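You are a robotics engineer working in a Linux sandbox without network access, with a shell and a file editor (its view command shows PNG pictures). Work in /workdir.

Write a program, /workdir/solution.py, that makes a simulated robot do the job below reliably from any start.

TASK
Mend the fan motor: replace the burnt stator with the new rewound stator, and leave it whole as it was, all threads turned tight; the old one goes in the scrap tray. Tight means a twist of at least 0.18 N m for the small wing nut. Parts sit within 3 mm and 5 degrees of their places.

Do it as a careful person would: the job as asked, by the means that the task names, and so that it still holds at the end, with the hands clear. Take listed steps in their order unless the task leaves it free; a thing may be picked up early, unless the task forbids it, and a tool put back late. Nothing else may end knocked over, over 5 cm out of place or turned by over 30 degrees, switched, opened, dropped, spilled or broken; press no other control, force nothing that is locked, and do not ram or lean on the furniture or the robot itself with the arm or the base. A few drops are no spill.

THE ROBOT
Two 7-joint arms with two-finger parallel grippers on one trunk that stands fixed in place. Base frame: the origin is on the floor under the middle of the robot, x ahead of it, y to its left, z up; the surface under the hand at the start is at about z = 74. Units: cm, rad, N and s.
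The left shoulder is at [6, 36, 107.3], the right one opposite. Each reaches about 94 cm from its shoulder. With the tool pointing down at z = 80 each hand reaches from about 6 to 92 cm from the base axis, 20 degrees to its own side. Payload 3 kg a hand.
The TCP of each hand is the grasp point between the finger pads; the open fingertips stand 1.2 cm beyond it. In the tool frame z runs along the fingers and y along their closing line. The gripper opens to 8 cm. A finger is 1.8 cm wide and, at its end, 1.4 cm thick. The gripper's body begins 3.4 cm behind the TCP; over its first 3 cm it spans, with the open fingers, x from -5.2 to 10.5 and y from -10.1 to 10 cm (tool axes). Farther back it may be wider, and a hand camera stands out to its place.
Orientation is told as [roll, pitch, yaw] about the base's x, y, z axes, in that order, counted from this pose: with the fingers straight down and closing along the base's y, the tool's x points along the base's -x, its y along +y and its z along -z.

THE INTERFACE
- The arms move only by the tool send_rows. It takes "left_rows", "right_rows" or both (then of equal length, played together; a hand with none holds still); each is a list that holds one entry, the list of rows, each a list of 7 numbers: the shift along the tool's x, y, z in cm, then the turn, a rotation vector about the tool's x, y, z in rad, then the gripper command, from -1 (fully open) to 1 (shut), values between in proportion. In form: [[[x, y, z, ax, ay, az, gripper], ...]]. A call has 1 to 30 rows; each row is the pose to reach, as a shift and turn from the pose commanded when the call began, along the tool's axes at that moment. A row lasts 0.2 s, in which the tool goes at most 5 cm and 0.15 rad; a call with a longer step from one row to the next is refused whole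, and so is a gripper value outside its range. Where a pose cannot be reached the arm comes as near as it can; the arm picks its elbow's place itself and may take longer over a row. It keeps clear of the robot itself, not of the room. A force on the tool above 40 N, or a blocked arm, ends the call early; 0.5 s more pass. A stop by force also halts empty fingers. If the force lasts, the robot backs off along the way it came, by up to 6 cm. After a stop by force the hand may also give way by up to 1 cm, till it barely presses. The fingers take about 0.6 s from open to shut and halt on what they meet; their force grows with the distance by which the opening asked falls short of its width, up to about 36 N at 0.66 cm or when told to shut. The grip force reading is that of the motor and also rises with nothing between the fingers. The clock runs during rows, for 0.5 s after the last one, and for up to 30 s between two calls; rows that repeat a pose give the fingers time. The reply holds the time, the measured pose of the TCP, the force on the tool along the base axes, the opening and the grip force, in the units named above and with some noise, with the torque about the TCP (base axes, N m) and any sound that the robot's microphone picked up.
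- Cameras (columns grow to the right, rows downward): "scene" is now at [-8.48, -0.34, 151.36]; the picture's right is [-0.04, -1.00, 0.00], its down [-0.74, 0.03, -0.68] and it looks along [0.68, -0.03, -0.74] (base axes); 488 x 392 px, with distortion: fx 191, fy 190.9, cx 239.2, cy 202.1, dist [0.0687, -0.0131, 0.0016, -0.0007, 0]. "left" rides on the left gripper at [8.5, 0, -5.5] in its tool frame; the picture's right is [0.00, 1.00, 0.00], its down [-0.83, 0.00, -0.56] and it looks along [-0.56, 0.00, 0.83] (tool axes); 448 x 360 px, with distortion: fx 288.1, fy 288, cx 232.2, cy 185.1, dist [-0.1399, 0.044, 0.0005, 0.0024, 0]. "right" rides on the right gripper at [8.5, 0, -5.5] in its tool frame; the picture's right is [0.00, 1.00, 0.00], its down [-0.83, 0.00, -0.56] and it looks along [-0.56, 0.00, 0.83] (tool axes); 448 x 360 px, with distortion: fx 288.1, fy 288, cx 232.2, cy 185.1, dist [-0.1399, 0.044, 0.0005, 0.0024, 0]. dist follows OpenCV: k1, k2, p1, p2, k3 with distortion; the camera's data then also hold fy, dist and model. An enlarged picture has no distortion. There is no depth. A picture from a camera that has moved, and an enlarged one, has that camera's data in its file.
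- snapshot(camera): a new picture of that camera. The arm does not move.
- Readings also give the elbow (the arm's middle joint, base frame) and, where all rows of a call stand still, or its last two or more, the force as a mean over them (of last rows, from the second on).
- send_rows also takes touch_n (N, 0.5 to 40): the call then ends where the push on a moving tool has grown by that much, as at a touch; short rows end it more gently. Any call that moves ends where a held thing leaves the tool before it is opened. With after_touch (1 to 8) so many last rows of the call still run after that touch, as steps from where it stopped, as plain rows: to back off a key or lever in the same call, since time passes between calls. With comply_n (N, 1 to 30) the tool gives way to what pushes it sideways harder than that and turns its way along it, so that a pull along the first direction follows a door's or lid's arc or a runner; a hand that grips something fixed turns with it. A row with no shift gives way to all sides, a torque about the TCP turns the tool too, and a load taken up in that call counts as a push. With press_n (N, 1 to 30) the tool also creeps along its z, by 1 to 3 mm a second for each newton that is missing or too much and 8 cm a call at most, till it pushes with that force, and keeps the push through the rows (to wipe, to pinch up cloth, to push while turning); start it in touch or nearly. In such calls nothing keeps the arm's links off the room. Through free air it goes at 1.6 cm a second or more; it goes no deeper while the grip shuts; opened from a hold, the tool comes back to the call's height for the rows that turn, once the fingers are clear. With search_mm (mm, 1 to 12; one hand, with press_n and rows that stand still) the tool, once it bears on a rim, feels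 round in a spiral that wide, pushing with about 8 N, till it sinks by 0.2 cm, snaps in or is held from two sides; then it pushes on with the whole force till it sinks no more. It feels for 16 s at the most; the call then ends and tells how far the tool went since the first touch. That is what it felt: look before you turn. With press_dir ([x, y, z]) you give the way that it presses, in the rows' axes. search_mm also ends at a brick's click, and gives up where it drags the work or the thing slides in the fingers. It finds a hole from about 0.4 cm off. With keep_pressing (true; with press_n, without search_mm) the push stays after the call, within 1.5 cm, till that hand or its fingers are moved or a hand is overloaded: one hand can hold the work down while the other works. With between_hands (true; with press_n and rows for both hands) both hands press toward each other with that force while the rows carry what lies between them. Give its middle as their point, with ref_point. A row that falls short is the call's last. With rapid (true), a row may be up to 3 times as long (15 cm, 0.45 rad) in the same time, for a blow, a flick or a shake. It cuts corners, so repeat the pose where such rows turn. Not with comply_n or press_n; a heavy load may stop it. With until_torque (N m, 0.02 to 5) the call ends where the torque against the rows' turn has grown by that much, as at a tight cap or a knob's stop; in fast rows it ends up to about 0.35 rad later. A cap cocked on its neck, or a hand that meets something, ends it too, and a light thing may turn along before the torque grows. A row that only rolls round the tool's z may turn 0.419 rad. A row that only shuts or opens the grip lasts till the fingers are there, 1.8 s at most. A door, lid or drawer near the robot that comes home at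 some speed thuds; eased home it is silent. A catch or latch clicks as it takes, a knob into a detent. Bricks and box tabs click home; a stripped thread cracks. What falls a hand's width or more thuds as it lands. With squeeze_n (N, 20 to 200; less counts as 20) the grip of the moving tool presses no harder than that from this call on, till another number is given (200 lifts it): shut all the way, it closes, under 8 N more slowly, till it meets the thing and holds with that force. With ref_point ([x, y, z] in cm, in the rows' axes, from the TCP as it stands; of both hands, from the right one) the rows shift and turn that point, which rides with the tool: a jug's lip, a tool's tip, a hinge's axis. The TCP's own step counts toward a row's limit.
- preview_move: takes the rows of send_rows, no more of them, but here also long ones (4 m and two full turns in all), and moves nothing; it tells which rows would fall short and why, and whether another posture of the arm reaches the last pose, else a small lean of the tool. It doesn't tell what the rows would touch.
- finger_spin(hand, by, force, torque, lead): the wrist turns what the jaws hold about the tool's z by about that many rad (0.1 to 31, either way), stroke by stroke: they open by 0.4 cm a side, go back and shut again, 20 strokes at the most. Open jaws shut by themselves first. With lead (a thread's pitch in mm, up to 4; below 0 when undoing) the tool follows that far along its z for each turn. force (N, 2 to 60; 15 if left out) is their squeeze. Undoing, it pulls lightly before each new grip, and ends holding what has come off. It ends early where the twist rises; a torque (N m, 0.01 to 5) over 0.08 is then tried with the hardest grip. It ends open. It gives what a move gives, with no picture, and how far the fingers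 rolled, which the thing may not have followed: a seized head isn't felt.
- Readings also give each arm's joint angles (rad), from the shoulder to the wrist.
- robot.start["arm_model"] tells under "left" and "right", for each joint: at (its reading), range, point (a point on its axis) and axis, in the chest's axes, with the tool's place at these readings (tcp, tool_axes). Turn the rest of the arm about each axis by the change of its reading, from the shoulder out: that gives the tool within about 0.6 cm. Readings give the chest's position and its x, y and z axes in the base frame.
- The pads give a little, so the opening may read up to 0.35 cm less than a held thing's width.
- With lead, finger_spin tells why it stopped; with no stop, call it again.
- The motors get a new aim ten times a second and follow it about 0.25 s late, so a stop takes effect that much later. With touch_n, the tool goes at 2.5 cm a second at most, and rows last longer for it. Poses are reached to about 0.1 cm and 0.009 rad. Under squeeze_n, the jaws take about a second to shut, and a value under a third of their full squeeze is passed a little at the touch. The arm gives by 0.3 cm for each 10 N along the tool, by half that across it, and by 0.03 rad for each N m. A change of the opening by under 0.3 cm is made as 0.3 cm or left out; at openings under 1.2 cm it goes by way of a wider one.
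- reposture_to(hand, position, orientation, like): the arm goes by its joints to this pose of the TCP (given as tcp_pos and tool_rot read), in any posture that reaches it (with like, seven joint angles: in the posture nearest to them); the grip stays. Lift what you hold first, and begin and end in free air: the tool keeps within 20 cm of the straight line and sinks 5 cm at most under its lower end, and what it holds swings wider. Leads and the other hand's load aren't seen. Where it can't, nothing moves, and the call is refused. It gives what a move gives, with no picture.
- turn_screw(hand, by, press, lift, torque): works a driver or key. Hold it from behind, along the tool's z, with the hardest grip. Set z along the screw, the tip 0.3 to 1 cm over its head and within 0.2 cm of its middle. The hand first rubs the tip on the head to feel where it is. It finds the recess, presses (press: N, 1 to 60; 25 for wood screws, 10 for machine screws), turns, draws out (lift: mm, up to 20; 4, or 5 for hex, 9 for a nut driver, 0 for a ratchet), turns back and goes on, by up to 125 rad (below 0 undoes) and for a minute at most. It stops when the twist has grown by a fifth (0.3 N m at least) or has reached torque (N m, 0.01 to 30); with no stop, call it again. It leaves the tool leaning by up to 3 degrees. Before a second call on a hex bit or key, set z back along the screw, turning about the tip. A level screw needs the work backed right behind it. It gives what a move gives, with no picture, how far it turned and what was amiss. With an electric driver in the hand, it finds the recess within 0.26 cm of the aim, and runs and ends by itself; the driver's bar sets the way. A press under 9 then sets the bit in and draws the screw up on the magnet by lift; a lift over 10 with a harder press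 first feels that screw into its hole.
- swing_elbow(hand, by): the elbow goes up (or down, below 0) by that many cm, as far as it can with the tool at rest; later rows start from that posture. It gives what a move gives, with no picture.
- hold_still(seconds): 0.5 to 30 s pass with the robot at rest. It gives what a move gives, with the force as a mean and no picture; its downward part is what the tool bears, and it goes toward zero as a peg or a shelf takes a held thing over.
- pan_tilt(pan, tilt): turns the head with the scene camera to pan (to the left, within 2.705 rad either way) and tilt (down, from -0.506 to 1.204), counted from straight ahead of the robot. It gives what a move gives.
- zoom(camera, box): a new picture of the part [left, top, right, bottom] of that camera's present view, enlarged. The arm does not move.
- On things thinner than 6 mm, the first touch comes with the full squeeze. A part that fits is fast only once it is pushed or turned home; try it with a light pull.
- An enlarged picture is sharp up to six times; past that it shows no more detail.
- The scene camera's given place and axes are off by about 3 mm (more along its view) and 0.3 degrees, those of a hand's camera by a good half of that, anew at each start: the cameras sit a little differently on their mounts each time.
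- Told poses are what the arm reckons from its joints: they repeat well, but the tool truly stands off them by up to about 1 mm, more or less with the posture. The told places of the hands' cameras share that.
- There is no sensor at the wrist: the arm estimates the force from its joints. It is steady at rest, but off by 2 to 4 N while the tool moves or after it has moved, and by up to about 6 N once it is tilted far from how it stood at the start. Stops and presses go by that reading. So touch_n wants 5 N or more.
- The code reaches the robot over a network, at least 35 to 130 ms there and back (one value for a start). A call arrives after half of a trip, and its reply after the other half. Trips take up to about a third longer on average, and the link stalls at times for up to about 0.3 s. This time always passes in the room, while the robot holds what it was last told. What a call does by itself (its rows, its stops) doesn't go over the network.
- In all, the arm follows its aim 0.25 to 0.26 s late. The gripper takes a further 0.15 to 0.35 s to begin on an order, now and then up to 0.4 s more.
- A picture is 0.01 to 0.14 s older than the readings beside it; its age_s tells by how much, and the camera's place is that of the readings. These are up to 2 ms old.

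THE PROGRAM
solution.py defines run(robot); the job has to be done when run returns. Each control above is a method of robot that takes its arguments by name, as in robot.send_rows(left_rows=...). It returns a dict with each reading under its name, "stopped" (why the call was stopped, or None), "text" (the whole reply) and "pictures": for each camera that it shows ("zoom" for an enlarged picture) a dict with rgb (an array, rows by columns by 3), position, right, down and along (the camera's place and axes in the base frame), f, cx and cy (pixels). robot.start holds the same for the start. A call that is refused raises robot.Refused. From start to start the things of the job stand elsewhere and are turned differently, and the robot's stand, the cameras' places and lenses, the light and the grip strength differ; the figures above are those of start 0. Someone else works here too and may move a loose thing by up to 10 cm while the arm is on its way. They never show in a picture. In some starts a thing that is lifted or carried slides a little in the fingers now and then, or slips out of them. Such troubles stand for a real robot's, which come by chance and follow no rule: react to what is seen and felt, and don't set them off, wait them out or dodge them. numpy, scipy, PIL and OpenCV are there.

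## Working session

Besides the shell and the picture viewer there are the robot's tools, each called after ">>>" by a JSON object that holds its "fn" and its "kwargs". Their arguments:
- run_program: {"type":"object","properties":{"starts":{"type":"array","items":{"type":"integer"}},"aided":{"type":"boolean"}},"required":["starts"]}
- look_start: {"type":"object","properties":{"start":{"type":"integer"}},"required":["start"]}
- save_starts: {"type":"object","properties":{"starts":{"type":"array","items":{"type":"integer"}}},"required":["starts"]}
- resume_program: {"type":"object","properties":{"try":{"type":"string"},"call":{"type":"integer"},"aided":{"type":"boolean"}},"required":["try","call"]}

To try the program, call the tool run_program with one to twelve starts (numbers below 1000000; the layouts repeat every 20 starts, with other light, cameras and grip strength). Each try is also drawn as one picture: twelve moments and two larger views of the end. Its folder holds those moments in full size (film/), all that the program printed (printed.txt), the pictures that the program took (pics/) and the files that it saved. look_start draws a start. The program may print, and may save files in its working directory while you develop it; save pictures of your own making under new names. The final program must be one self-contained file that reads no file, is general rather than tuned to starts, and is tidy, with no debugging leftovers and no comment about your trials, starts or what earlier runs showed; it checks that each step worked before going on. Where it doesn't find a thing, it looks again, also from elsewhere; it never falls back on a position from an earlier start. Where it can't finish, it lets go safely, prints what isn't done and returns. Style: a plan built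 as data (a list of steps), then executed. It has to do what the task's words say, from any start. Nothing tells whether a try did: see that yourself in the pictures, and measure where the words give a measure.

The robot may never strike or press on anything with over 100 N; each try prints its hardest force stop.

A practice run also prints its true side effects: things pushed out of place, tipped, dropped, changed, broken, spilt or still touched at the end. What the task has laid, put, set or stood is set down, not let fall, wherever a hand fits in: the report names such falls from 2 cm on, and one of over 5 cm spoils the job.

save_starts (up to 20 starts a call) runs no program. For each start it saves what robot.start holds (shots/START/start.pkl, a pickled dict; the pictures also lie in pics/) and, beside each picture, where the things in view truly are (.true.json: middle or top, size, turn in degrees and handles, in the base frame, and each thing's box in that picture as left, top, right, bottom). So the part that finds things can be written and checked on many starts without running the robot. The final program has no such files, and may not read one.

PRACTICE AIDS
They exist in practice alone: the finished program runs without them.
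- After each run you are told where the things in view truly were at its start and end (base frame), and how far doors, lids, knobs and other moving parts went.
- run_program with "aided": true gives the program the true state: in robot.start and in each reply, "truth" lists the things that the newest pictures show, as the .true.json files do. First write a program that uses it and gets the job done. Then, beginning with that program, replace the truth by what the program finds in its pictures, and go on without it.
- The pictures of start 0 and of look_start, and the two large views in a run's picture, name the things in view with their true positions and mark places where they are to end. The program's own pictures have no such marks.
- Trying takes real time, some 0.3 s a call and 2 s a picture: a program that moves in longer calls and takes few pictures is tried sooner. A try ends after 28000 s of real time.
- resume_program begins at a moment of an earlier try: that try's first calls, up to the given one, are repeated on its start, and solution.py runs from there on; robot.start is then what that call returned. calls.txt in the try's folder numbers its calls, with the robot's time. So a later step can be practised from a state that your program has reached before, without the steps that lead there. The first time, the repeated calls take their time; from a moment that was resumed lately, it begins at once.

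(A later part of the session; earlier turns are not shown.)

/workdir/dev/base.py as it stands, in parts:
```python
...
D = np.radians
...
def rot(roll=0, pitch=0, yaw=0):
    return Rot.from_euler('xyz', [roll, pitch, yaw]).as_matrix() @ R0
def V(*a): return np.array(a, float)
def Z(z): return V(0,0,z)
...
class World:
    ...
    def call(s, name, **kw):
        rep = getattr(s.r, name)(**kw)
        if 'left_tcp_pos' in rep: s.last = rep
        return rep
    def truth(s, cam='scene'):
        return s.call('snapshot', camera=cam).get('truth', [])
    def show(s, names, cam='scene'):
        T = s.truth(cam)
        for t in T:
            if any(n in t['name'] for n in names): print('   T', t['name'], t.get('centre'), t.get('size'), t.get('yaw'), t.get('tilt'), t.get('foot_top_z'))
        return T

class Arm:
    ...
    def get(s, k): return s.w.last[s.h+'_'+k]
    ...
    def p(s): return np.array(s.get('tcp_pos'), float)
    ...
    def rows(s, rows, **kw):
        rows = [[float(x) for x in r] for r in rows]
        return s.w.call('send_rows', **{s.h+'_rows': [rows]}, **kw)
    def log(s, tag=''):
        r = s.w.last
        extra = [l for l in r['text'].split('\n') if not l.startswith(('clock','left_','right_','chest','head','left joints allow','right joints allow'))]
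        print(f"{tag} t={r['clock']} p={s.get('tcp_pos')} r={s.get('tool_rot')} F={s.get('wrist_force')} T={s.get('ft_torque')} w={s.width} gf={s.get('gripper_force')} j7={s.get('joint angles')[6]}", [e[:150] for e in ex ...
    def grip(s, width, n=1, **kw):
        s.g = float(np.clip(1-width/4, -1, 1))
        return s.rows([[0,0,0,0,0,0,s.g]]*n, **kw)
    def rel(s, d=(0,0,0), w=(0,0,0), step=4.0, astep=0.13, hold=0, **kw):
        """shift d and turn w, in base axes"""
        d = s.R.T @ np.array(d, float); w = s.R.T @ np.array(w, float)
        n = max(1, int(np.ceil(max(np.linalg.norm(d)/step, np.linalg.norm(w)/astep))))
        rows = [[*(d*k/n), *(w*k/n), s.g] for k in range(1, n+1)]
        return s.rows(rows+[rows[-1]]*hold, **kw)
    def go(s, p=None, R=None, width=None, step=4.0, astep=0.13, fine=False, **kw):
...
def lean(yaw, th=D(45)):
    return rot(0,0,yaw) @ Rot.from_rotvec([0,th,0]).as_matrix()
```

```bash
cd /workdir; cut -c1-420 runs/016_start0/printed.txt | head -50
```

```text
start t=248.8 p=[48.34, -5.41, 82.81] r=[0.002, 0.778, -1.574] F=[3.2, 0.9, -1.7] T=[0.3, 0.44, 0.31] w=3.41 gf=36.1 j7=0.761 ['stops so far: 2, the hardest at 47 N']
left t=248.8 p=[42.15, 37.93, 101.98] r=[0.002, 0.0, 0.0] F=[0.6, 1.8, -0.9] T=[-0.33, 0.14, 0.04] w=4.6 gf=0.0 j7=0.15 ['stops so far: 2, the hardest at 47 N']
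L1 t=252.3 p=[48.25, 16.67, 96.04] r=[-0.003, -0.785, -1.57] F=[-1.6, 0.5, -0.7] T=[-0.55, 0.04, 0.32] w=0.0 gf=26.0 j7=-1.501 ['stops so far: 2, the hardest at 47 N']
L2 t=253.5 p=[48.4, 8.73, 89.9] r=[0.0, -0.787, -1.569] F=[-1.7, 1.0, 0.6] T=[-0.28, -0.17, 0.27] w=0.0 gf=25.8 j7=-1.497 ['stops so far: 2, the hardest at 47 N']
-30 8 86 every row is in reach
-30 6 84 every row is in reach
-30 4.5 82.5 every row is in reach
-45 8 86 every row is in reach
-45 6 84 every row is in reach
-45 4.5 82.5 every row is in reach
-55 8 86 every row is in reach
-55 6 84 every row is in reach
-55 4.5 82.5 every row is in reach
L3 t=256.4 p=[48.2, 2.61, 86.04] r=[0.002, -0.787, -1.569] F=[-1.1, 2.6, -0.4] T=[-0.42, 0.02, 0.07] w=0.0 gf=26.0 j7=-1.471 ['stops so far: 2, the hardest at 47 N']
L4 t=258.8 p=[48.29, -0.45, 83.02] r=[0.002, -0.787, -1.578] F=[-1.3, 1.9, 1.6] T=[-0.18, 0.05, 0.15] w=0.0 gf=26.3 j7=-1.475 ['stops so far: 2, the hardest at 47 N']
touch t=260.8 p=[48.43, -0.35, 82.1] r=[0.002, -0.787, -1.578] F=[-3.3, 2.3, 0.7] T=[-0.35, -0.41, 0.28] w=0.0 gf=26.5 j7=-1.484 ['stops so far: 2, the hardest at 47 N', "stopped in row 6 (left hand): the force on the tool changed by as much as was asked; the commanded pose now lies on the row's line, as far along as th"]
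press t=262.6 p=[48.43, -0.28, 81.96] r=[0.011, -0.789, -1.585] F=[-1.6, 2.5, 14.3] T=[-0.29, -0.37, 0.29] w=0.0 gf=26.2 j7=-1.487 ['stops so far: 2, the hardest at 47 N']
pull t=263.9 p=[48.32, -5.29, 82.79] r=[0.0, 0.778, -1.574] F=[4.5, 3.8, -8.1] T=[0.15, 0.35, 0.3] w=3.41 gf=35.6 j7=0.763 ['stops so far: 2, the hardest at 47 N']
    L t=263.9 p=[48.45, -0.32, 81.96] r=[0.009, -0.789, -1.583] F=[-2.3, 4.3, 14.3] T=[-0.31, -0.34, 0.3] w=0.0 gf=26.1 j7=-1.487 ['stops so far: 2, the hardest at 47 N']
   T upper bearing [48.3, -5.1, 81.8] [3.5, 3.5, 1.1] -91.0 2 [81.2, 82.4]
   T burnt stator [48.3, -5.1, 82.9] [10.4, 10.4, 11.7] -91.0 2 [76.8, 89.0]
pull t=265.3 p=[48.33, -5.33, 82.92] r=[0.0, 0.776, -1.574] F=[3.4, 4.7, -13.2] T=[-0.05, 0.39, 0.3] w=3.41 gf=35.9 j7=0.768 ['stops so far: 2, the hardest at 47 N']
    L t=265.3 p=[48.44, -0.38, 81.94] r=[0.009, -0.789, -1.583] F=[-0.6, -0.9, 10.7] T=[-0.36, -0.31, 0.23] w=0.0 gf=25.3 j7=-1.487 ['stops so far: 2, the hardest at 47 N']
   T upper bearing [48.2, -5.1, 81.8] [3.5, 3.5, 1.1] -92.0 2 [81.2, 82.4]
   T burnt stator [48.3, -5.1, 82.9] [10.4, 10.4, 11.7] -91.0 2 [76.8, 89.0]
pull t=266.6 p=[48.32, -5.39, 83.14] r=[0.002, 0.777, -1.573] F=[2.4, 4.5, -10.4] T=[-0.1, 0.33, 0.17] w=3.38 gf=36.3 j7=0.773 ['stops so far: 2, the hardest at 47 N']
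    L t=266.6 p=[48.45, -0.38, 81.93] r=[0.009, -0.789, -1.583] F=[-1.7, 1.5, 13.2] T=[-0.38, -0.24, 0.23] w=0.0 gf=26.4 j7=-1.487 ['stops so far: 2, the hardest at 47 N']
   T upper bearing [48.2, -5.1, 81.8] [3.5, 3.5, 1.1] -92.0 3 [81.1, 82.4]
   T burnt stator [48.3, -5.1, 82.9] [10.4, 10.4, 11.7] -91.0 2 [76.8, 88.9]
pull t=267.9 p=[48.32, -5.37, 83.27] r=[0.0, 0.777, -1.575] F=[3.6, -0.6, -13.2] T=[0.0, 0.47, 0.27] w=3.38 gf=35.9 j7=0.778 ['stops so far: 2, the hardest at 47 N']
    L t=267.9 p=[48.45, -0.38, 81.93] r=[0.009, -0.791, -1.583] F=[-2.2, 1.8, 16.6] T=[-0.38, -0.21, 0.24] w=0.0 gf=26.0 j7=-1.487 ['stops so far: 2, the hardest at 47 N']
   T upper bearing [48.2, -5.1, 81.8] [3.5, 3.5, 1.1] -92.0 3 [81.1, 82.4]
   T burnt stator [48.3, -5.1, 82.9] [10.4, 10.4, 11.7] -91.0 2 [76.8, 88.9]
pull t=269.1 p=[48.29, -5.35, 83.52] r=[0.002, 0.777, -1.572] F=[3.7, 1.8, -12.7] T=[0.14, 0.36, 0.28] w=3.35 gf=36.3 j7=0.782 ['stops so far: 2, the hardest at 47 N']
    L t=269.1 p=[48.45, -0.38, 81.93] r=[0.009, -0.791, -1.583] F=[-2.1, 1.5, 16.4] T=[-0.36, -0.22, 0.26] w=0.0 gf=26.4 j7=-1.485 ['stops so far: 2, the hardest at 47 N']
   T upper bearing [48.2, -5.1, 81.8] [3.5, 3.5, 1.1] -93.0 3 [81.2, 82.4]
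   T burnt stator [48.3, -5.1, 82.9] [10.4, 10.4, 11.7] -91.0 2 [76.8, 88.9]
pull t=270.3 p=[48.36, -5.37, 84.05] r=[0.002, 0.78, -1.572] F=[1.7, -0.5, 5.6] T=[0.06, 0.58, 0.19] w=1.48 gf=36.4 j7=0.796 ['stops so far: 3, the hardest at 48 N', 'stopped in row 3 (left hand): the force on the tool passed its limit at 48 N (the readings are from after the stop); the commanded pose is now the mea']
    L t=270.3 p=[48.42, -0.36, 81.95] r=[0.009, -0.791, -1.581] F=[-1.8, 0.9, -0.8] T=[-0.39, -0.12, 0.21] w=0.99 gf=0.0 j7=-1.484 ['stops so far: 3, the hardest at 48 N', 'stopped in row 3 (left hand): the force on the tool passed its limit at 48 N (the readings are from after the stop); the commanded pose is now the mea']
   T upper bearing [48.3, -5.2, 81.8] [3.5, 3.5, 1.1] -94.0 4 [81.1, 82.6]
   T burnt stator [48.3, -5.1, 82.9] [10.4, 10.4, 11.7] -91.0 2 [76.8, 88.9]
pull t=271.6 p=[48.37, -5.36, 83.82] r=[0.0, 0.779, -1.574] F=[1.9, 4.2, -7.8] T=[-0.06, 0.39, 0.07] w=1.48 gf=35.8 j7=0.791 ['stops so far: 3, the hardest at 48 N']
    L t=271.6 p=[48.5, -0.39, 81.96] r=[0.009, -0.789, -1.581] F=[-1.8, 1.0, -1.0] T=[-0.35, -0.06, 0.3] w=0.0 gf=0.0 j7=-1.484 ['stops so far: 3, the hardest at 48 N']
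   T upper bearing [48.3, -5.2, 81.8] [3.5, 3.5, 1.1] -93.0 2 [81.2, 82.4]
   T burnt stator [48.3, -5.1, 82.9] [10.4, 10.4, 11.7] -92.0 2 [76.8, 88.9]
pull t=272.8 p=[48.35, -5.32, 83.86] r=[0.0, 0.775, -1.574] F=[2.0, 1.2, -11.6] T=[-0.06, 0.29, 0.08] w=1.48 gf=36.0 j7=0.796 ['stops so far: 3, the hardest at 48 N']
    L t=272.8 p=[48.5, -0.38, 81.97] r=[0.007, -0.789, -1.581] F=[-2.6, 1.1, -0.6] T=[-0.36, -0.11, 0.36] w=0.0 gf=0.0 j7=-1.484 ['stops so far: 3, the hardest at 48 N']
   T upper bearing [48.3, -5.2, 81.8] [3.5, 3.5, 1.1] -94.0 2 [81.2, 82.4]
   T burnt stator [48.3, -5.1, 82.9] [10.4, 10.4, 11.7] -92.0 2 [76.9, 89.0]
pull t=274.1 p=[48.36, -5.3, 83.98] r=[0.0, 0.777, -1.574] F=[2.8, -2.7, -15.1] T=[0.01, 0.54, 0.17] w=1.48 gf=36.0 j7=0.801 ['stops so far: 3, the hardest at 48 N']
```

View /workdir/runs/016_start0/film.png

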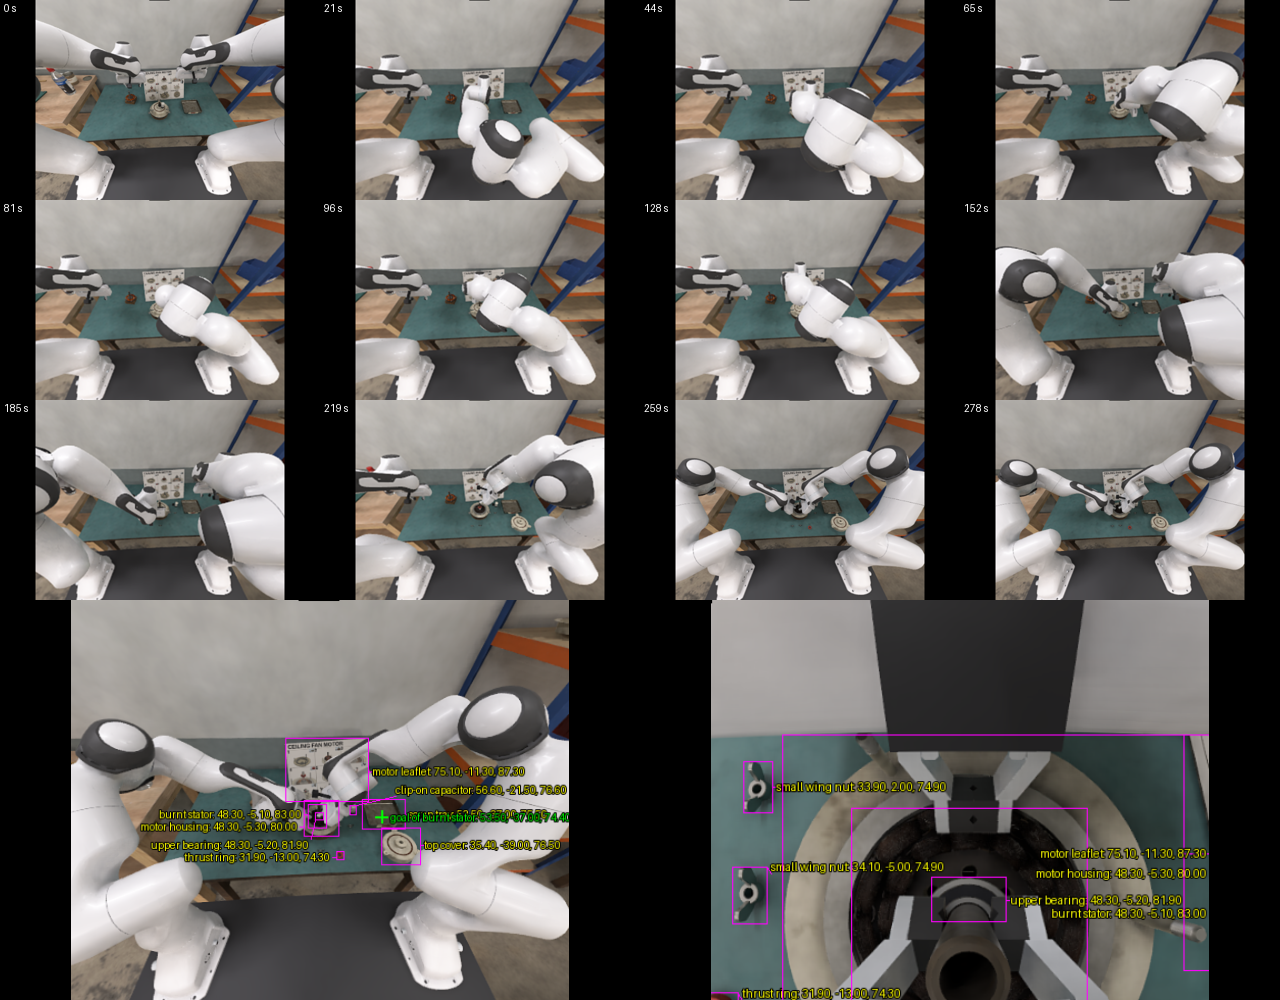

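```bash
cd /workdir
cat dev/base.py > solution.py && cat >> solution.py <<'EOF'
def st(w,L,A,tag):
    T={t['name']:t for t in w.truth('right')}
    b,s=T.get('upper bearing'),T.get('burnt stator')
    print(tag,'A',A.get('tcp_pos'),A.get('wrist_force'),A.get('ft_torque'),A.width,'L',L.get('tcp_pos'),L.get('wrist_force'),'| b',b and (b['centre'],b['yaw'],b['tilt']),'s',s and (s['centre'],s['yaw'],s['tilt']))
def run(robot):
    w=World(robot); L,A=Arm(w,'left'),Arm(w,'right')
    C=V(48.3,-5.3,0); RA=lean(D(-90))
    A.g=1-5.2/4
    A.go(C+V(0,-0.2,83),RA,step=2); A.rel(Z(-1.5),step=0.2,touch_n=6); A.log('floor'); 
    A.go(C+V(0,-0.2,max(A.p[2]+0.15,82.0)),RA,fine=True); A.grip(0); st(w,L,A,'grip')
    R=lean(D(-90),D(-45))
    L.go(C+V(0,22,96),R,width=0); L.go(C+V(0,8,86),R)
    L.go(C+V(0,3.6,82.8),R,step=1); L.log('L4')
    L.rel(Z(-2),step=0.3,touch_n=6); L.log('touch')
    L.rows([[0,0,0,0,0,0,1]]*6,press_n=10,press_dir=[float(x) for x in L.R.T@Z(-1)]); st(w,L,A,'press')
    for k in range(14):
        A.rel(Z(0.12),hold=2); st(w,L,A,'pull')
EOF
```

```text
(no output)
```

>>> {"fn": "resume_program", "kwargs": {"try": "015_start0", "call": 177, "aided": true}}

```text
start 0: the program ran to its end; ended at 279 s after 42 calls; force stops 2, the hardest at 47 N; side effects: fm bearing is still touched; fm burnt is still touched; fm housing is still touched; picture: runs/017_start0/film.png
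truly, at the start (base frame, cm): rewound stator middle [66.0, 24.3, 81.7], turned -101.0 degrees; top cover middle [49.4, -5.0, 81.7], turned -90.0 degrees; clip-on capacitor middle [47.6, -6.5, 86.8], turned -120.0 degrees; small wing nut middle [56.5, -5.0, 83.4], turned -90.0 degrees; small wing nut middle [44.5, 1.9, 83.4], turned -90.0 degrees; small wing nut middle [44.5, -11.9, 83.4], turned -90.0 degrees; burnt stator middle [48.5, -5.0, 82.8], turned -90.0 degrees; scrap top [53.5, -37.0, 74.4], turned -90.0 degrees; motor housing middle [48.5, -5.0, 80.0], turned -90.0 degrees; stator rest block middle [66.0, 24.3, 75.3], turned -101.0 degrees; scrap tray middle [53.5, -37.0, 75.5], turned -90.0 degrees; motor leaflet middle [75.1, -11.3, 87.3], turned -85.0 degrees
truly, at the end (base frame, cm): rewound stator middle [66.0, 24.3, 81.7], turned -101.0 degrees; upper bearing middle [48.2, -5.1, 82.3], turned -95.0 degrees; thrust ring middle [31.9, -13.0, 74.3], turned -90.0 degrees; top cover middle [35.4, -39.0, 76.5], turned -91.0 degrees; clip-on capacitor middle [56.6, -21.5, 76.6], turned -122.0 degrees; small wing nut middle [34.1, -5.0, 74.9], turned 89.0 degrees; small wing nut middle [33.9, 2.0, 74.9], turned 90.0 degrees; burnt stator middle [48.2, -5.0, 83.4], turned -94.0 degrees; scrap top [53.5, -37.0, 74.4], turned -90.0 degrees; motor housing middle [48.3, -5.3, 80.0], turned -92.0 degrees; motor leaflet middle [75.1, -11.3, 87.3], turned -85.0 degrees; stator rest block middle [66.0, 24.3, 75.3], turned -101.0 degrees; scrap tray middle [53.5, -37.0, 75.5], turned -90.0 degrees
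.27] [3.7, 1.3, -3.1] [-0.19, 0.31, 0.02] 3.41 L [48.25, -1.71, 82.39] [-5.4, 2.8, 9.5] | b ([48.2, -5.3, 81.8], -91.0, 0) s ([48.3, -5.3, 82.9], -91.0, 0)
pull A [48.31, -5.46, 82.27] [2.4, 0.9, -7.8] [-0.22, 0.26, 0.03] 3.41 L [48.25, -1.71, 82.39] [-5.5, 3.2, 9.6] | b ([48.2, -5.2, 81.8], -91.0, 0) s ([48.3, -5.2, 82.9], -91.0, 0)
pull A [48.3, -5.5, 82.38] [3.1, 2.7, -10.0] [-0.23, 0.38, 0.08] 3.41 L [48.25, -1.71, 82.39] [-5.7, 2.9, 9.8] | b ([48.2, -5.3, 81.8], -91.0, 0) s ([48.2, -5.3, 82.9], -91.0, 0)
pull A [48.29, -5.48, 82.53] [1.3, 3.6, -11.1] [-0.18, 0.13, -0.01] 3.41 L [48.25, -1.71, 82.39] [-5.2, 2.9, 9.9] | b ([48.2, -5.3, 82.0], -91.0, 0) s ([48.3, -5.3, 83.1], -91.0, 0)
pull A [48.3, -5.5, 82.6] [2.2, 3.1, -10.8] [-0.17, 0.12, 0.0] 3.41 L [48.25, -1.71, 82.39] [-5.5, 2.8, 9.7] | b ([48.2, -5.3, 82.0], -91.0, 0) s ([48.2, -5.3, 83.1], -91.0, 0)
pull A [48.31, -5.45, 82.72] [3.9, 2.8, -12.9] [-0.07, 0.24, 0.09] 3.41 L [48.27, -1.7, 82.4] [-5.3, 2.9, 9.9] | b ([48.2, -5.2, 82.1], -91.0, 1) s ([48.2, -5.2, 83.2], -91.0, 1)
pull A [48.29, -5.44, 82.82] [2.9, 2.2, -15.8] [0.05, 0.17, 0.01] 3.41 L [48.28, -1.7, 82.41] [-5.5, 2.9, 10.0] | b ([48.2, -5.2, 82.1], -91.0, 1) s ([48.2, -5.2, 83.2], -91.0, 1)
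pull A [48.3, -5.45, 82.95] [3.0, 4.0, -15.4] [-0.01, 0.17, -0.02] 3.41 L [48.28, -1.69, 82.41] [-5.5, 2.9, 9.9] | b ([48.2, -5.2, 82.1], -92.0, 1) s ([48.2, -5.1, 83.2], -91.0, 1)
pull A [48.26, -5.42, 83.1] [2.4, 4.3, -13.4] [-0.02, 0.19, -0.09] 3.41 L [48.28, -1.7, 82.4] [-5.0, 2.6, 9.6] | b ([48.2, -5.2, 82.2], -92.0, 2) s ([48.2, -5.1, 83.3], -92.0, 2)
pull A [48.34, -5.49, 83.21] [2.3, 1.6, -12.5] [0.16, 0.13, -0.13] 3.41 L [48.35, -1.68, 82.41] [-4.7, 3.3, 10.0] | b ([48.2, -5.2, 82.2], -93.0, 3) s ([48.3, -5.1, 83.3], -93.0, 3)
pull A [48.32, -5.48, 83.36] [2.8, 2.6, -13.8] [0.17, 0.12, -0.14] 3.38 L [48.36, -1.67, 82.41] [-4.6, 3.1, 10.4] | b ([48.2, -5.1, 82.3], -94.0, 4) s ([48.2, -5.1, 83.4], -94.0, 4)
pull A [48.31, -5.48, 83.39] [3.1, 2.4, -14.4] [0.15, 0.12, -0.09] 3.38 L [48.36, -1.67, 82.41] [-4.5, 3.0, 10.2] | b ([48.2, -5.1, 82.3], -94.0, 4) s ([48.2, -5.0, 83.4], -94.0, 4)
pull A [48.28, -5.48, 83.54] [3.4, 2.2, -13.2] [0.09, 0.2, 0.04] 3.38 L [48.37, -1.67, 82.42] [-4.5, 2.9, 10.1] | b ([48.2, -5.1, 82.3], -95.0, 4) s ([48.2, -5.0, 83.4], -94.0, 4)
pull A [48.28, -5.47, 83.68] [0.8, 2.1, -12.2] [0.03, 0.0, -0.16] 3.35 L [48.37, -1.67, 82.41] [-4.3, 2.9, 10.1] | b ([48.2, -5.1, 82.3], -95.0, 4) s ([48.2, -5.0, 83.4], -94.0, 4)
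```

```bash
cd /workdir && cut -c1-260 runs/017_start0/printed.txt
```

```text
floor t=246.6 p=[48.43, -5.49, 82.13] r=[0.002, 0.787, -1.574] F=[1.3, 1.2, 0.1] T=[0.02, 0.23, 0.15] w=5.17 gf=0.1 j7=0.731 ['stops so far: 2, the hardest at 47 N', "stopped in row 7 (right hand): the force on the tool changed by as much as was asked; the com
grip A [48.32, -5.51, 82.28] [3.3, 1.8, -2.4] [0.16, 0.42, 0.05] 3.41 L [42.14, 37.91, 101.99] [-0.5, 1.8, -0.1] | b ([48.2, -5.3, 81.8], -91.0, 0) s ([48.2, -5.3, 82.9], -91.0, 0)
L4 t=258.4 p=[48.28, -1.76, 82.79] r=[0.003, -0.784, -1.569] F=[-1.2, 1.2, 0.2] T=[-0.11, 0.13, 0.16] w=0.0 gf=26.6 j7=-1.456 ['stops so far: 2, the hardest at 47 N']
touch t=259.8 p=[48.25, -1.68, 82.42] r=[0.002, -0.784, -1.567] F=[-1.8, 1.5, -0.5] T=[-0.4, -0.14, 0.11] w=0.0 gf=26.7 j7=-1.457 ['stops so far: 2, the hardest at 47 N', "stopped in row 4 (left hand): the force on the tool changed by as much as was asked; the
press A [48.32, -5.51, 82.27] [4.5, 2.1, 0.9] [-0.14, 0.31, 0.04] 3.41 L [48.25, -1.71, 82.39] [-5.4, 3.1, 9.4] | b ([48.2, -5.3, 81.8], -91.0, 0) s ([48.3, -5.3, 82.9], -91.0, 0)
pull A [48.32, -5.5, 82.27] [3.7, 1.3, -3.1] [-0.19, 0.31, 0.02] 3.41 L [48.25, -1.71, 82.39] [-5.4, 2.8, 9.5] | b ([48.2, -5.3, 81.8], -91.0, 0) s ([48.3, -5.3, 82.9], -91.0, 0)
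pull A [48.31, -5.46, 82.27] [2.4, 0.9, -7.8] [-0.22, 0.26, 0.03] 3.41 L [48.25, -1.71, 82.39] [-5.5, 3.2, 9.6] | b ([48.2, -5.2, 81.8], -91.0, 0) s ([48.3, -5.2, 82.9], -91.0, 0)
pull A [48.3, -5.5, 82.38] [3.1, 2.7, -10.0] [-0.23, 0.38, 0.08] 3.41 L [48.25, -1.71, 82.39] [-5.7, 2.9, 9.8] | b ([48.2, -5.3, 81.8], -91.0, 0) s ([48.2, -5.3, 82.9], -91.0, 0)
pull A [48.29, -5.48, 82.53] [1.3, 3.6, -11.1] [-0.18, 0.13, -0.01] 3.41 L [48.25, -1.71, 82.39] [-5.2, 2.9, 9.9] | b ([48.2, -5.3, 82.0], -91.0, 0) s ([48.3, -5.3, 83.1], -91.0, 0)
pull A [48.3, -5.5, 82.6] [2.2, 3.1, -10.8] [-0.17, 0.12, 0.0] 3.41 L [48.25, -1.71, 82.39] [-5.5, 2.8, 9.7] | b ([48.2, -5.3, 82.0], -91.0, 0) s ([48.2, -5.3, 83.1], -91.0, 0)
pull A [48.31, -5.45, 82.72] [3.9, 2.8, -12.9] [-0.07, 0.24, 0.09] 3.41 L [48.27, -1.7, 82.4] [-5.3, 2.9, 9.9] | b ([48.2, -5.2, 82.1], -91.0, 1) s ([48.2, -5.2, 83.2], -91.0, 1)
pull A [48.29, -5.44, 82.82] [2.9, 2.2, -15.8] [0.05, 0.17, 0.01] 3.41 L [48.28, -1.7, 82.41] [-5.5, 2.9, 10.0] | b ([48.2, -5.2, 82.1], -91.0, 1) s ([48.2, -5.2, 83.2], -91.0, 1)
pull A [48.3, -5.45, 82.95] [3.0, 4.0, -15.4] [-0.01, 0.17, -0.02] 3.41 L [48.28, -1.69, 82.41] [-5.5, 2.9, 9.9] | b ([48.2, -5.2, 82.1], -92.0, 1) s ([48.2, -5.1, 83.2], -91.0, 1)
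pull A [48.26, -5.42, 83.1] [2.4, 4.3, -13.4] [-0.02, 0.19, -0.09] 3.41 L [48.28, -1.7, 82.4] [-5.0, 2.6, 9.6] | b ([48.2, -5.2, 82.2], -92.0, 2) s ([48.2, -5.1, 83.3], -92.0, 2)
pull A [48.34, -5.49, 83.21] [2.3, 1.6, -12.5] [0.16, 0.13, -0.13] 3.41 L [48.35, -1.68, 82.41] [-4.7, 3.3, 10.0] | b ([48.2, -5.2, 82.2], -93.0, 3) s ([48.3, -5.1, 83.3], -93.0, 3)
pull A [48.32, -5.48, 83.36] [2.8, 2.6, -13.8] [0.17, 0.12, -0.14] 3.38 L [48.36, -1.67, 82.41] [-4.6, 3.1, 10.4] | b ([48.2, -5.1, 82.3], -94.0, 4) s ([48.2, -5.1, 83.4], -94.0, 4)
pull A [48.31, -5.48, 83.39] [3.1, 2.4, -14.4] [0.15, 0.12, -0.09] 3.38 L [48.36, -1.67, 82.41] [-4.5, 3.0, 10.2] | b ([48.2, -5.1, 82.3], -94.0, 4) s ([48.2, -5.0, 83.4], -94.0, 4)
pull A [48.28, -5.48, 83.54] [3.4, 2.2, -13.2] [0.09, 0.2, 0.04] 3.38 L [48.37, -1.67, 82.42] [-4.5, 2.9, 10.1] | b ([48.2, -5.1, 82.3], -95.0, 4) s ([48.2, -5.0, 83.4], -94.0, 4)
pull A [48.28, -5.47, 83.68] [0.8, 2.1, -12.2] [0.03, 0.0, -0.16] 3.35 L [48.37, -1.67, 82.41] [-4.3, 2.9, 10.1] | b ([48.2, -5.1, 82.3], -95.0, 4) s ([48.2, -5.0, 83.4], -94.0, 4)
```

```bash
cd /workdir && cat dev/base.py > solution.py && cat >> solution.py <<'EOF'
def st(w,A,tag):
    print(tag,'A',A.get('tcp_pos'),A.get('wrist_force'),A.width,A.get('gripper_force'))
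def run(robot):
    w=World(robot); L,A=Arm(w,'left'),Arm(w,'right')
    C=V(48.25,-5.28,0); RA=lean(D(-90))
    A.g=1-5.2/4
    A.go(C+V(0,0,86),RA,step=2,fine=True); A.grip(0); st(w,A,'tilted on shaft')
    for k in range(12):
        A.rel(Z(-0.15),hold=2); st(w,A,'  push')
        if A.get('wrist_force')[2]>32: break
    A.grip(5.2); A.go(C+Z(92)); A.go(C+Z(92),rot(0,0,D(-90))); A.go(C+Z(88.3),fine=True); A.grip(0); st(w,A,'vertical on shaft')
    for k in range(12):
        A.rel(Z(-0.15),hold=2); st(w,A,'  push')
        if A.get('wrist_force')[2]>32: break
    A.grip(5.2); A.go(C+Z(92)); A.go(C+Z(92),RA); A.go(C+V(0,-0.2,83.1),fine=True); A.grip(0); st(w,A,'bearing')
    for k in range(10):
        A.rel(Z(-0.12),hold=2); st(w,A,'  push')
        if A.get('wrist_force')[2]>32: break
    A.grip(5.2); A.go(C+V(0,0.6,82.4),fine=True); A.grip(0); st(w,A,'bearing deeper in')
    for k in range(6):
        A.rel(Z(0.15),hold=2); st(w,A,'  pull'); w.show(['upper bearing','burnt'],'right')
    w.call('zoom',camera='right',box=[100,180,324,360])
EOF
```

```text
(no output)
```

>>> {"fn": "resume_program", "kwargs": {"try": "015_start0", "call": 177, "aided": true}}

```text
start 0: the program ran to its end; ended at 321 s after 73 calls; force stops 0; side effects: fm bearing is still touched; picture: runs/018_start0/film.png
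truly, at the start (base frame, cm): rewound stator middle [66.0, 24.3, 81.7], turned -101.0 degrees; top cover middle [49.4, -5.0, 81.7], turned -90.0 degrees; clip-on capacitor middle [47.6, -6.5, 86.8], turned -120.0 degrees; small wing nut middle [56.5, -5.0, 83.4], turned -90.0 degrees; small wing nut middle [44.5, 1.9, 83.4], turned -90.0 degrees; small wing nut middle [44.5, -11.9, 83.4], turned -90.0 degrees; burnt stator middle [48.5, -5.0, 82.8], turned -90.0 degrees; scrap top [53.5, -37.0, 74.4], turned -90.0 degrees; motor housing middle [48.5, -5.0, 80.0], turned -90.0 degrees; stator rest block middle [66.0, 24.3, 75.3], turned -101.0 degrees; scrap tray middle [53.5, -37.0, 75.5], turned -90.0 degrees; motor leaflet middle [75.1, -11.3, 87.3], turned -85.0 degrees
truly, at the end (base frame, cm): rewound stator middle [66.0, 24.3, 81.7], turned -101.0 degrees; upper bearing middle [48.2, -5.2, 82.4], turned -91.0 degrees; thrust ring middle [31.9, -13.0, 74.3], turned -90.0 degrees; top cover middle [35.4, -39.0, 76.5], turned -91.0 degrees; clip-on capacitor middle [56.6, -21.5, 76.6], turned -122.0 degrees; small wing nut middle [34.1, -5.0, 74.9], turned 89.0 degrees; small wing nut middle [33.9, 2.0, 74.9], turned 90.0 degrees; burnt stator middle [48.2, -5.2, 83.5], turned -91.0 degrees; scrap top [53.5, -37.0, 74.4], turned -90.0 degrees; motor housing middle [48.3, -5.2, 80.0], turned -91.0 degrees; motor leaflet middle [75.1, -11.3, 87.3], turned -85.0 degrees; scrap tray middle [53.5, -37.0, 75.5], turned -90.0 degrees; stator rest block middle [66.0, 24.3, 75.3], turned -101.0 degrees; white spirit bottle middle [65.0, 75.0, 100.1], turned -90.0 degrees; lid middle [65.0, 75.0, 111.5], turned -90.0 degrees
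h A [48.34, -5.28, 88.37] [1.2, 0.1, 12.8] 1.48 36.0
  push A [48.36, -5.27, 88.31] [-1.4, -0.2, 13.2] 1.48 36.5
  push A [48.34, -5.31, 88.13] [-0.5, -1.4, 13.2] 1.48 36.3
  push A [48.38, -5.23, 88.07] [-1.7, -3.0, 15.6] 1.48 36.4
  push A [48.35, -5.26, 88.06] [-1.4, -2.3, 19.1] 1.48 35.9
  push A [48.36, -5.26, 88.06] [-1.6, -2.4, 21.4] 1.48 36.4
  push A [48.37, -5.25, 88.06] [-2.7, -3.2, 26.3] 1.48 35.9
  push A [48.38, -5.24, 88.06] [-3.4, -3.6, 28.7] 1.48 36.0
  push A [48.4, -5.21, 88.07] [-4.6, -4.3, 33.6] 1.48 36.4
bearing A [48.22, -5.55, 83.12] [3.6, 0.4, 1.4] 3.38 35.4
  push A [48.23, -5.55, 83.12] [2.6, 0.8, 3.3] 3.38 36.2
  push A [48.24, -5.54, 83.11] [2.0, 0.9, 5.9] 3.38 36.2
  push A [48.27, -5.54, 83.09] [3.4, 1.2, 7.9] 3.38 35.6
  push A [48.3, -5.52, 83.08] [3.4, 1.2, 10.1] 3.38 36.0
  push A [48.31, -5.52, 83.08] [2.5, 1.0, 12.8] 3.38 36.2
  push A [48.31, -5.53, 83.04] [1.6, 1.1, 15.5] 3.38 35.7
  push A [48.3, -5.54, 82.97] [0.7, -0.2, 18.3] 3.38 36.4
  push A [48.3, -5.55, 82.92] [0.9, -0.9, 20.3] 3.38 36.0
  push A [48.32, -5.59, 82.89] [0.0, -1.3, 23.3] 3.38 35.9
  push A [48.32, -5.63, 82.84] [-1.1, -2.0, 25.4] 3.38 36.3
bearing deeper in A [48.3, -4.71, 82.35] [2.4, 1.1, -2.5] 3.41 36.4
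  pull A [48.3, -4.71, 82.35] [1.9, 0.6, -6.4] 3.41 36.0
   T upper bearing [48.2, -5.3, 81.8] [3.5, 3.5, 1.1] -91.0 0 [81.2, 82.3]
   T burnt stator [48.2, -5.3, 82.9] [10.4, 10.4, 11.7] -91.0 0 [77.0, 88.7]
  pull A [48.2, -4.67, 82.4] [4.6, 0.8, -11.9] 3.41 36.0
   T upper bearing [48.2, -5.2, 81.8] [3.5, 3.5, 1.1] -91.0 1 [81.2, 82.4]
   T burnt stator [48.1, -5.2, 82.9] [10.4, 10.4, 11.7] -91.0 1 [76.9, 88.9]
  pull A [48.21, -4.68, 82.56] [2.9, -0.5, -12.6] 3.41 36.5
   T upper bearing [48.2, -5.2, 81.9] [3.5, 3.5, 1.1] -91.0 2 [81.3, 82.5]
   T burnt stator [48.1, -5.2, 83.0] [10.4, 10.4, 11.7] -91.0 2 [77.0, 89.1]
  pull A [48.19, -4.67, 82.72] [2.6, 1.0, -13.5] 3.41 36.0
   T upper bearing [48.2, -5.2, 82.1] [3.5, 3.5, 1.1] -91.0 2 [81.5, 82.7]
   T burnt stator [48.1, -5.2, 83.2] [10.4, 10.4, 11.7] -91.0 2 [77.1, 89.2]
  pull A [48.24, -4.64, 82.85] [2.4, 0.7, -13.4] 3.41 35.8
   T upper bearing [48.2, -5.2, 82.2] [3.5, 3.5, 1.1] -91.0 2 [81.6, 82.8]
   T burnt stator [48.1, -5.2, 83.3] [10.4, 10.4, 11.7] -91.0 2 [77.3, 89.4]
  pull A [48.24, -4.61, 83.02] [1.0, 1.9, -12.1] 3.41 36.2
   T upper bearing [48.2, -5.2, 82.4] [3.5, 3.5, 1.1] -91.0 2 [81.8, 83.0]
   T burnt stator [48.2, -5.2, 83.5] [10.4, 10.4, 11.7] -91.0 2 [77.4, 89.5]
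```

```bash
cd /workdir && cut -c1-260 runs/018_start0/printed.txt | head -48
```

```text
tilted on shaft A [48.35, -5.3, 85.97] [2.8, 1.9, -2.1] 1.48 36.4
  push A [48.33, -5.32, 85.97] [3.6, 2.9, 1.5] 1.48 35.6
  push A [48.33, -5.32, 85.97] [3.6, 3.3, 8.3] 1.48 35.9
  push A [48.33, -5.32, 85.97] [3.2, 3.2, 11.0] 1.48 36.9
  push A [48.33, -5.32, 85.97] [2.6, 3.1, 17.4] 1.48 36.0
  push A [48.33, -5.32, 85.96] [1.8, 2.6, 21.1] 1.48 36.3
  push A [48.35, -5.32, 85.85] [1.3, 1.2, 25.0] 1.48 35.8
  push A [48.34, -5.31, 85.69] [1.9, 2.8, 24.2] 1.48 36.0
  push A [48.33, -5.3, 85.54] [1.1, 1.4, 27.5] 1.48 36.2
  push A [48.33, -5.3, 85.38] [3.6, 2.3, 25.3] 1.48 35.9
  push A [48.35, -5.3, 85.26] [1.4, -1.0, 27.5] 1.48 36.0
  push A [48.33, -5.28, 85.17] [1.8, -0.4, 30.0] 1.48 36.2
  push A [48.34, -5.27, 85.03] [3.3, -1.0, 28.3] 1.48 35.7
vertical on shaft A [48.34, -5.31, 88.38] [1.1, 1.5, 2.1] 1.48 36.5
  push A [48.35, -5.31, 88.38] [-0.2, 0.7, 6.4] 1.48 36.0
  push A [48.36, -5.3, 88.37] [-0.2, 0.5, 8.2] 1.48 35.9
  push A [48.34, -5.28, 88.37] [1.2, 0.1, 12.8] 1.48 36.0
  push A [48.36, -5.27, 88.31] [-1.4, -0.2, 13.2] 1.48 36.5
  push A [48.34, -5.31, 88.13] [-0.5, -1.4, 13.2] 1.48 36.3
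  push A [48.38, -5.23, 88.07] [-1.7, -3.0, 15.6] 1.48 36.4
  push A [48.35, -5.26, 88.06] [-1.4, -2.3, 19.1] 1.48 35.9
  push A [48.36, -5.26, 88.06] [-1.6, -2.4, 21.4] 1.48 36.4
  push A [48.37, -5.25, 88.06] [-2.7, -3.2, 26.3] 1.48 35.9
  push A [48.38, -5.24, 88.06] [-3.4, -3.6, 28.7] 1.48 36.0
  push A [48.4, -5.21, 88.07] [-4.6, -4.3, 33.6] 1.48 36.4
bearing A [48.22, -5.55, 83.12] [3.6, 0.4, 1.4] 3.38 35.4
  push A [48.23, -5.55, 83.12] [2.6, 0.8, 3.3] 3.38 36.2
  push A [48.24, -5.54, 83.11] [2.0, 0.9, 5.9] 3.38 36.2
  push A [48.27, -5.54, 83.09] [3.4, 1.2, 7.9] 3.38 35.6
  push A [48.3, -5.52, 83.08] [3.4, 1.2, 10.1] 3.38 36.0
  push A [48.31, -5.52, 83.08] [2.5, 1.0, 12.8] 3.38 36.2
  push A [48.31, -5.53, 83.04] [1.6, 1.1, 15.5] 3.38 35.7
  push A [48.3, -5.54, 82.97] [0.7, -0.2, 18.3] 3.38 36.4
  push A [48.3, -5.55, 82.92] [0.9, -0.9, 20.3] 3.38 36.0
  push A [48.32, -5.59, 82.89] [0.0, -1.3, 23.3] 3.38 35.9
  push A [48.32, -5.63, 82.84] [-1.1, -2.0, 25.4] 3.38 36.3
bearing deeper in A [48.3, -4.71, 82.35] [2.4, 1.1, -2.5] 3.41 36.4
  pull A [48.3, -4.71, 82.35] [1.9, 0.6, -6.4] 3.41 36.0
   T upper bearing [48.2, -5.3, 81.8] [3.5, 3.5, 1.1] -91.0 0 [81.2, 82.3]
   T burnt stator [48.2, -5.3, 82.9] [10.4, 10.4, 11.7] -91.0 0 [77.0, 88.7]
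  pull A [48.2, -4.67, 82.4] [4.6, 0.8, -11.9] 3.41 36.0
   T upper bearing [48.2, -5.2, 81.8] [3.5, 3.5, 1.1] -91.0 1 [81.2, 82.4]
   T burnt stator [48.1, -5.2, 82.9] [10.4, 10.4, 11.7] -91.0 1 [76.9, 88.9]
  pull A [48.21, -4.68, 82.56] [2.9, -0.5, -12.6] 3.41 36.5
   T upper bearing [48.2, -5.2, 81.9] [3.5, 3.5, 1.1] -91.0 2 [81.3, 82.5]
   T burnt stator [48.1, -5.2, 83.0] [10.4, 10.4, 11.7] -91.0 2 [77.0, 89.1]
  pull A [48.19, -4.67, 82.72] [2.6, 1.0, -13.5] 3.41 36.0
   T upper bearing [48.2, -5.2, 82.1] [3.5, 3.5, 1.1] -91.0 2 [81.5, 82.7]
```

```bash
cd /workdir && cat dev/base.py > solution.py && cat >> solution.py <<'EOF'
def st(w,L,A,tag):
    T={t['name']:t for t in w.truth('right')}
    b,s=T.get('upper bearing'),T.get('burnt stator')
    print(tag,'A',A.get('tcp_pos'),A.get('wrist_force'),A.width,'L',L.get('tcp_pos')[2],L.get('wrist_force'),'| b',b and (b['centre'],b['yaw'],b['tilt']),'s',s and (s['centre'],s['yaw'],s['tilt']))
    return b['centre'][2]-s['centre'][2]>-0.85
def run(robot):
    w=World(robot); L,A=Arm(w,'left'),Arm(w,'right')
    C=V(48.25,-5.28,0); RA=lean(D(-90))
    A.g=1-5.2/4
    A.go(C+V(0,-0.2,83),RA,step=2)
    R=lean(D(-90),D(-40))
    L.go(C+V(0,22,96),R,width=0); L.go(C+V(0,8,86),R)
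    L.go(C+V(0,4.2,82.8),R,step=1); 
    L.rel(Z(-2),step=0.3,touch_n=6); L.log('touch')
    L.rows([[0,0,0,0,0,0,1]]*6,press_n=8,press_dir=[float(x) for x in L.R.T@Z(-1)]); st(w,L,A,'press')
    for dy,z in ((-0.2,82.2),(0.2,82.2),(-0.6,82.2),(0.6,82.2),(1.0,82.2)):
        A.grip(5.2); A.go(C+V(0,dy,z),RA,fine=True); A.grip(0); st(w,L,A,f'grip {dy} {z}')
        for k in range(6):
            A.rel(Z(0.22),hold=2)
            if st(w,L,A,'   pull'): print('OFF'); return
EOF
```

```text
(no output)
```

>>> {"fn": "resume_program", "kwargs": {"try": "015_start0", "call": 177, "aided": true}}

```text
start 0: the program ran to its end; ended at 280 s after 41 calls; force stops 0; side effects: fm bearing is still touched; fm burnt is still touched; picture: runs/019_start0/film.png
truly, at the start (base frame, cm): rewound stator middle [66.0, 24.3, 81.7], turned -101.0 degrees; top cover middle [49.4, -5.0, 81.7], turned -90.0 degrees; clip-on capacitor middle [47.6, -6.5, 86.8], turned -120.0 degrees; small wing nut middle [56.5, -5.0, 83.4], turned -90.0 degrees; small wing nut middle [44.5, 1.9, 83.4], turned -90.0 degrees; small wing nut middle [44.5, -11.9, 83.4], turned -90.0 degrees; burnt stator middle [48.5, -5.0, 82.8], turned -90.0 degrees; scrap top [53.5, -37.0, 74.4], turned -90.0 degrees; motor housing middle [48.5, -5.0, 80.0], turned -90.0 degrees; stator rest block middle [66.0, 24.3, 75.3], turned -101.0 degrees; scrap tray middle [53.5, -37.0, 75.5], turned -90.0 degrees; motor leaflet middle [75.1, -11.3, 87.3], turned -85.0 degrees
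truly, at the end (base frame, cm): rewound stator middle [66.0, 24.3, 81.7], turned -101.0 degrees; upper bearing middle [48.2, -5.1, 82.3], turned -92.0 degrees; thrust ring middle [31.9, -13.0, 74.3], turned -90.0 degrees; top cover middle [35.4, -39.0, 76.5], turned -91.0 degrees; clip-on capacitor middle [56.6, -21.5, 76.6], turned -122.0 degrees; small wing nut middle [34.1, -5.0, 74.9], turned 89.0 degrees; small wing nut middle [33.9, 2.0, 74.9], turned 90.0 degrees; burnt stator middle [48.3, -5.1, 82.9], turned -91.0 degrees; scrap top [53.5, -37.0, 74.4], turned -90.0 degrees; motor housing middle [48.3, -5.2, 80.0], turned -91.0 degrees; motor leaflet middle [75.1, -11.3, 87.3], turned -85.0 degrees; stator rest block middle [66.0, 24.3, 75.3], turned -101.0 degrees; scrap tray middle [53.5, -37.0, 75.5], turned -90.0 degrees
touch t=252.7 p=[48.35, -1.04, 82.12] r=[0.004, -0.7, -1.567] F=[-1.7, 0.9, 1.5] T=[-0.45, -0.01, 0.32] w=0.0 gf=27.6 j7=-1.442 ['stops so far: 2, the hardest at 47 N', "stopped in row 5 (left hand): the force on the tool changed by as much as was asked; the commanded pose now lies on the row's line, as far along as th"]
press A [48.29, -5.47, 83.08] [3.9, 2.3, 1.7] 5.17 L 82.0 [-0.3, 3.1, 8.7] | b ([48.3, -5.1, 81.8], -91.0, 2) s ([48.3, -5.1, 82.9], -91.0, 2)
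grip -0.2 82.2 A [48.32, -5.5, 82.18] [3.9, 1.7, -1.3] 3.41 L 82.01 [-0.6, 2.5, 8.9] | b ([48.2, -5.1, 81.8], -91.0, 2) s ([48.3, -5.1, 82.9], -91.0, 2)
   pull A [48.31, -5.5, 82.18] [6.7, 2.0, -8.6] 3.41 L 82.01 [-1.0, 2.7, 9.6] | b ([48.2, -5.1, 81.8], -91.0, 2) s ([48.2, -5.1, 82.9], -91.0, 2)
   pull A [48.32, -5.49, 82.21] [4.2, -0.1, -13.2] 3.41 L 82.01 [-0.9, 2.8, 9.6] | b ([48.2, -5.1, 81.8], -91.0, 2) s ([48.3, -5.1, 82.9], -91.0, 2)
   pull A [48.3, -5.46, 82.51] [3.8, -1.0, -13.3] 3.41 L 82.01 [-0.9, 3.0, 9.4] | b ([48.2, -5.1, 81.8], -91.0, 2) s ([48.3, -5.1, 82.9], -91.0, 2)
   pull A [48.29, -5.45, 82.8] [3.6, -0.2, -13.8] 3.41 L 82.01 [-1.0, 3.0, 9.6] | b ([48.2, -5.1, 81.8], -91.0, 2) s ([48.3, -5.1, 82.9], -91.0, 2)
   pull A [48.32, -5.38, 83.02] [2.6, -0.8, -13.0] 3.38 L 82.01 [-0.9, 2.8, 9.3] | b ([48.2, -5.1, 81.8], -91.0, 3) s ([48.3, -5.1, 82.9], -91.0, 2)
   pull A [48.32, -5.4, 83.24] [2.7, 0.7, -15.1] 3.38 L 82.01 [-0.7, 2.8, 9.7] | b ([48.2, -5.1, 81.8], -91.0, 3) s ([48.3, -5.1, 82.9], -91.0, 2)
grip 0.2 82.2 A [48.28, -5.05, 82.21] [2.6, -0.7, 1.3] 3.41 L 82.01 [-0.9, 2.2, 8.3] | b ([48.2, -5.1, 81.8], -92.0, 3) s ([48.2, -5.1, 82.9], -91.0, 2)
   pull A [48.29, -5.05, 82.21] [2.8, -2.3, -7.1] 3.41 L 82.01 [-1.1, 2.4, 8.3] | b ([48.2, -5.1, 81.8], -92.0, 3) s ([48.3, -5.1, 82.9], -91.0, 2)
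   pull A [48.3, -5.03, 82.29] [1.4, -2.7, -12.7] 3.41 L 82.01 [-1.4, 2.8, 8.6] | b ([48.2, -5.1, 81.8], -92.0, 3) s ([48.3, -5.1, 82.9], -91.0, 2)
   pull A [48.32, -5.0, 82.5] [2.0, -4.0, -15.6] 3.41 L 82.01 [-1.2, 2.7, 8.4] | b ([48.3, -5.1, 82.0], -92.0, 3) s ([48.3, -5.1, 82.9], -91.0, 2)
   pull A [48.32, -5.0, 82.83] [2.1, 0.7, -16.0] 3.41 L 82.01 [-1.3, 2.6, 8.7] | b ([48.2, -5.1, 82.3], -92.0, 3) s ([48.3, -5.1, 82.9], -91.0, 2)
OFF
```

```bash
cd /workdir && cut -c1-220 runs/019_start0/printed.txt | head -48
```

```text
touch t=252.7 p=[48.35, -1.04, 82.12] r=[0.004, -0.7, -1.567] F=[-1.7, 0.9, 1.5] T=[-0.45, -0.01, 0.32] w=0.0 gf=27.6 j7=-1.442 ['stops so far: 2, the hardest at 47 N', "stopped in row 5 (left hand): the force on the too
press A [48.29, -5.47, 83.08] [3.9, 2.3, 1.7] 5.17 L 82.0 [-0.3, 3.1, 8.7] | b ([48.3, -5.1, 81.8], -91.0, 2) s ([48.3, -5.1, 82.9], -91.0, 2)
grip -0.2 82.2 A [48.32, -5.5, 82.18] [3.9, 1.7, -1.3] 3.41 L 82.01 [-0.6, 2.5, 8.9] | b ([48.2, -5.1, 81.8], -91.0, 2) s ([48.3, -5.1, 82.9], -91.0, 2)
   pull A [48.31, -5.5, 82.18] [6.7, 2.0, -8.6] 3.41 L 82.01 [-1.0, 2.7, 9.6] | b ([48.2, -5.1, 81.8], -91.0, 2) s ([48.2, -5.1, 82.9], -91.0, 2)
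   pull A [48.32, -5.49, 82.21] [4.2, -0.1, -13.2] 3.41 L 82.01 [-0.9, 2.8, 9.6] | b ([48.2, -5.1, 81.8], -91.0, 2) s ([48.3, -5.1, 82.9], -91.0, 2)
   pull A [48.3, -5.46, 82.51] [3.8, -1.0, -13.3] 3.41 L 82.01 [-0.9, 3.0, 9.4] | b ([48.2, -5.1, 81.8], -91.0, 2) s ([48.3, -5.1, 82.9], -91.0, 2)
   pull A [48.29, -5.45, 82.8] [3.6, -0.2, -13.8] 3.41 L 82.01 [-1.0, 3.0, 9.6] | b ([48.2, -5.1, 81.8], -91.0, 2) s ([48.3, -5.1, 82.9], -91.0, 2)
   pull A [48.32, -5.38, 83.02] [2.6, -0.8, -13.0] 3.38 L 82.01 [-0.9, 2.8, 9.3] | b ([48.2, -5.1, 81.8], -91.0, 3) s ([48.3, -5.1, 82.9], -91.0, 2)
   pull A [48.32, -5.4, 83.24] [2.7, 0.7, -15.1] 3.38 L 82.01 [-0.7, 2.8, 9.7] | b ([48.2, -5.1, 81.8], -91.0, 3) s ([48.3, -5.1, 82.9], -91.0, 2)
grip 0.2 82.2 A [48.28, -5.05, 82.21] [2.6, -0.7, 1.3] 3.41 L 82.01 [-0.9, 2.2, 8.3] | b ([48.2, -5.1, 81.8], -92.0, 3) s ([48.2, -5.1, 82.9], -91.0, 2)
   pull A [48.29, -5.05, 82.21] [2.8, -2.3, -7.1] 3.41 L 82.01 [-1.1, 2.4, 8.3] | b ([48.2, -5.1, 81.8], -92.0, 3) s ([48.3, -5.1, 82.9], -91.0, 2)
   pull A [48.3, -5.03, 82.29] [1.4, -2.7, -12.7] 3.41 L 82.01 [-1.4, 2.8, 8.6] | b ([48.2, -5.1, 81.8], -92.0, 3) s ([48.3, -5.1, 82.9], -91.0, 2)
   pull A [48.32, -5.0, 82.5] [2.0, -4.0, -15.6] 3.41 L 82.01 [-1.2, 2.7, 8.4] | b ([48.3, -5.1, 82.0], -92.0, 3) s ([48.3, -5.1, 82.9], -91.0, 2)
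   pull A [48.32, -5.0, 82.83] [2.1, 0.7, -16.0] 3.41 L 82.01 [-1.3, 2.6, 8.7] | b ([48.2, -5.1, 82.3], -92.0, 3) s ([48.3, -5.1, 82.9], -91.0, 2)
OFF
```

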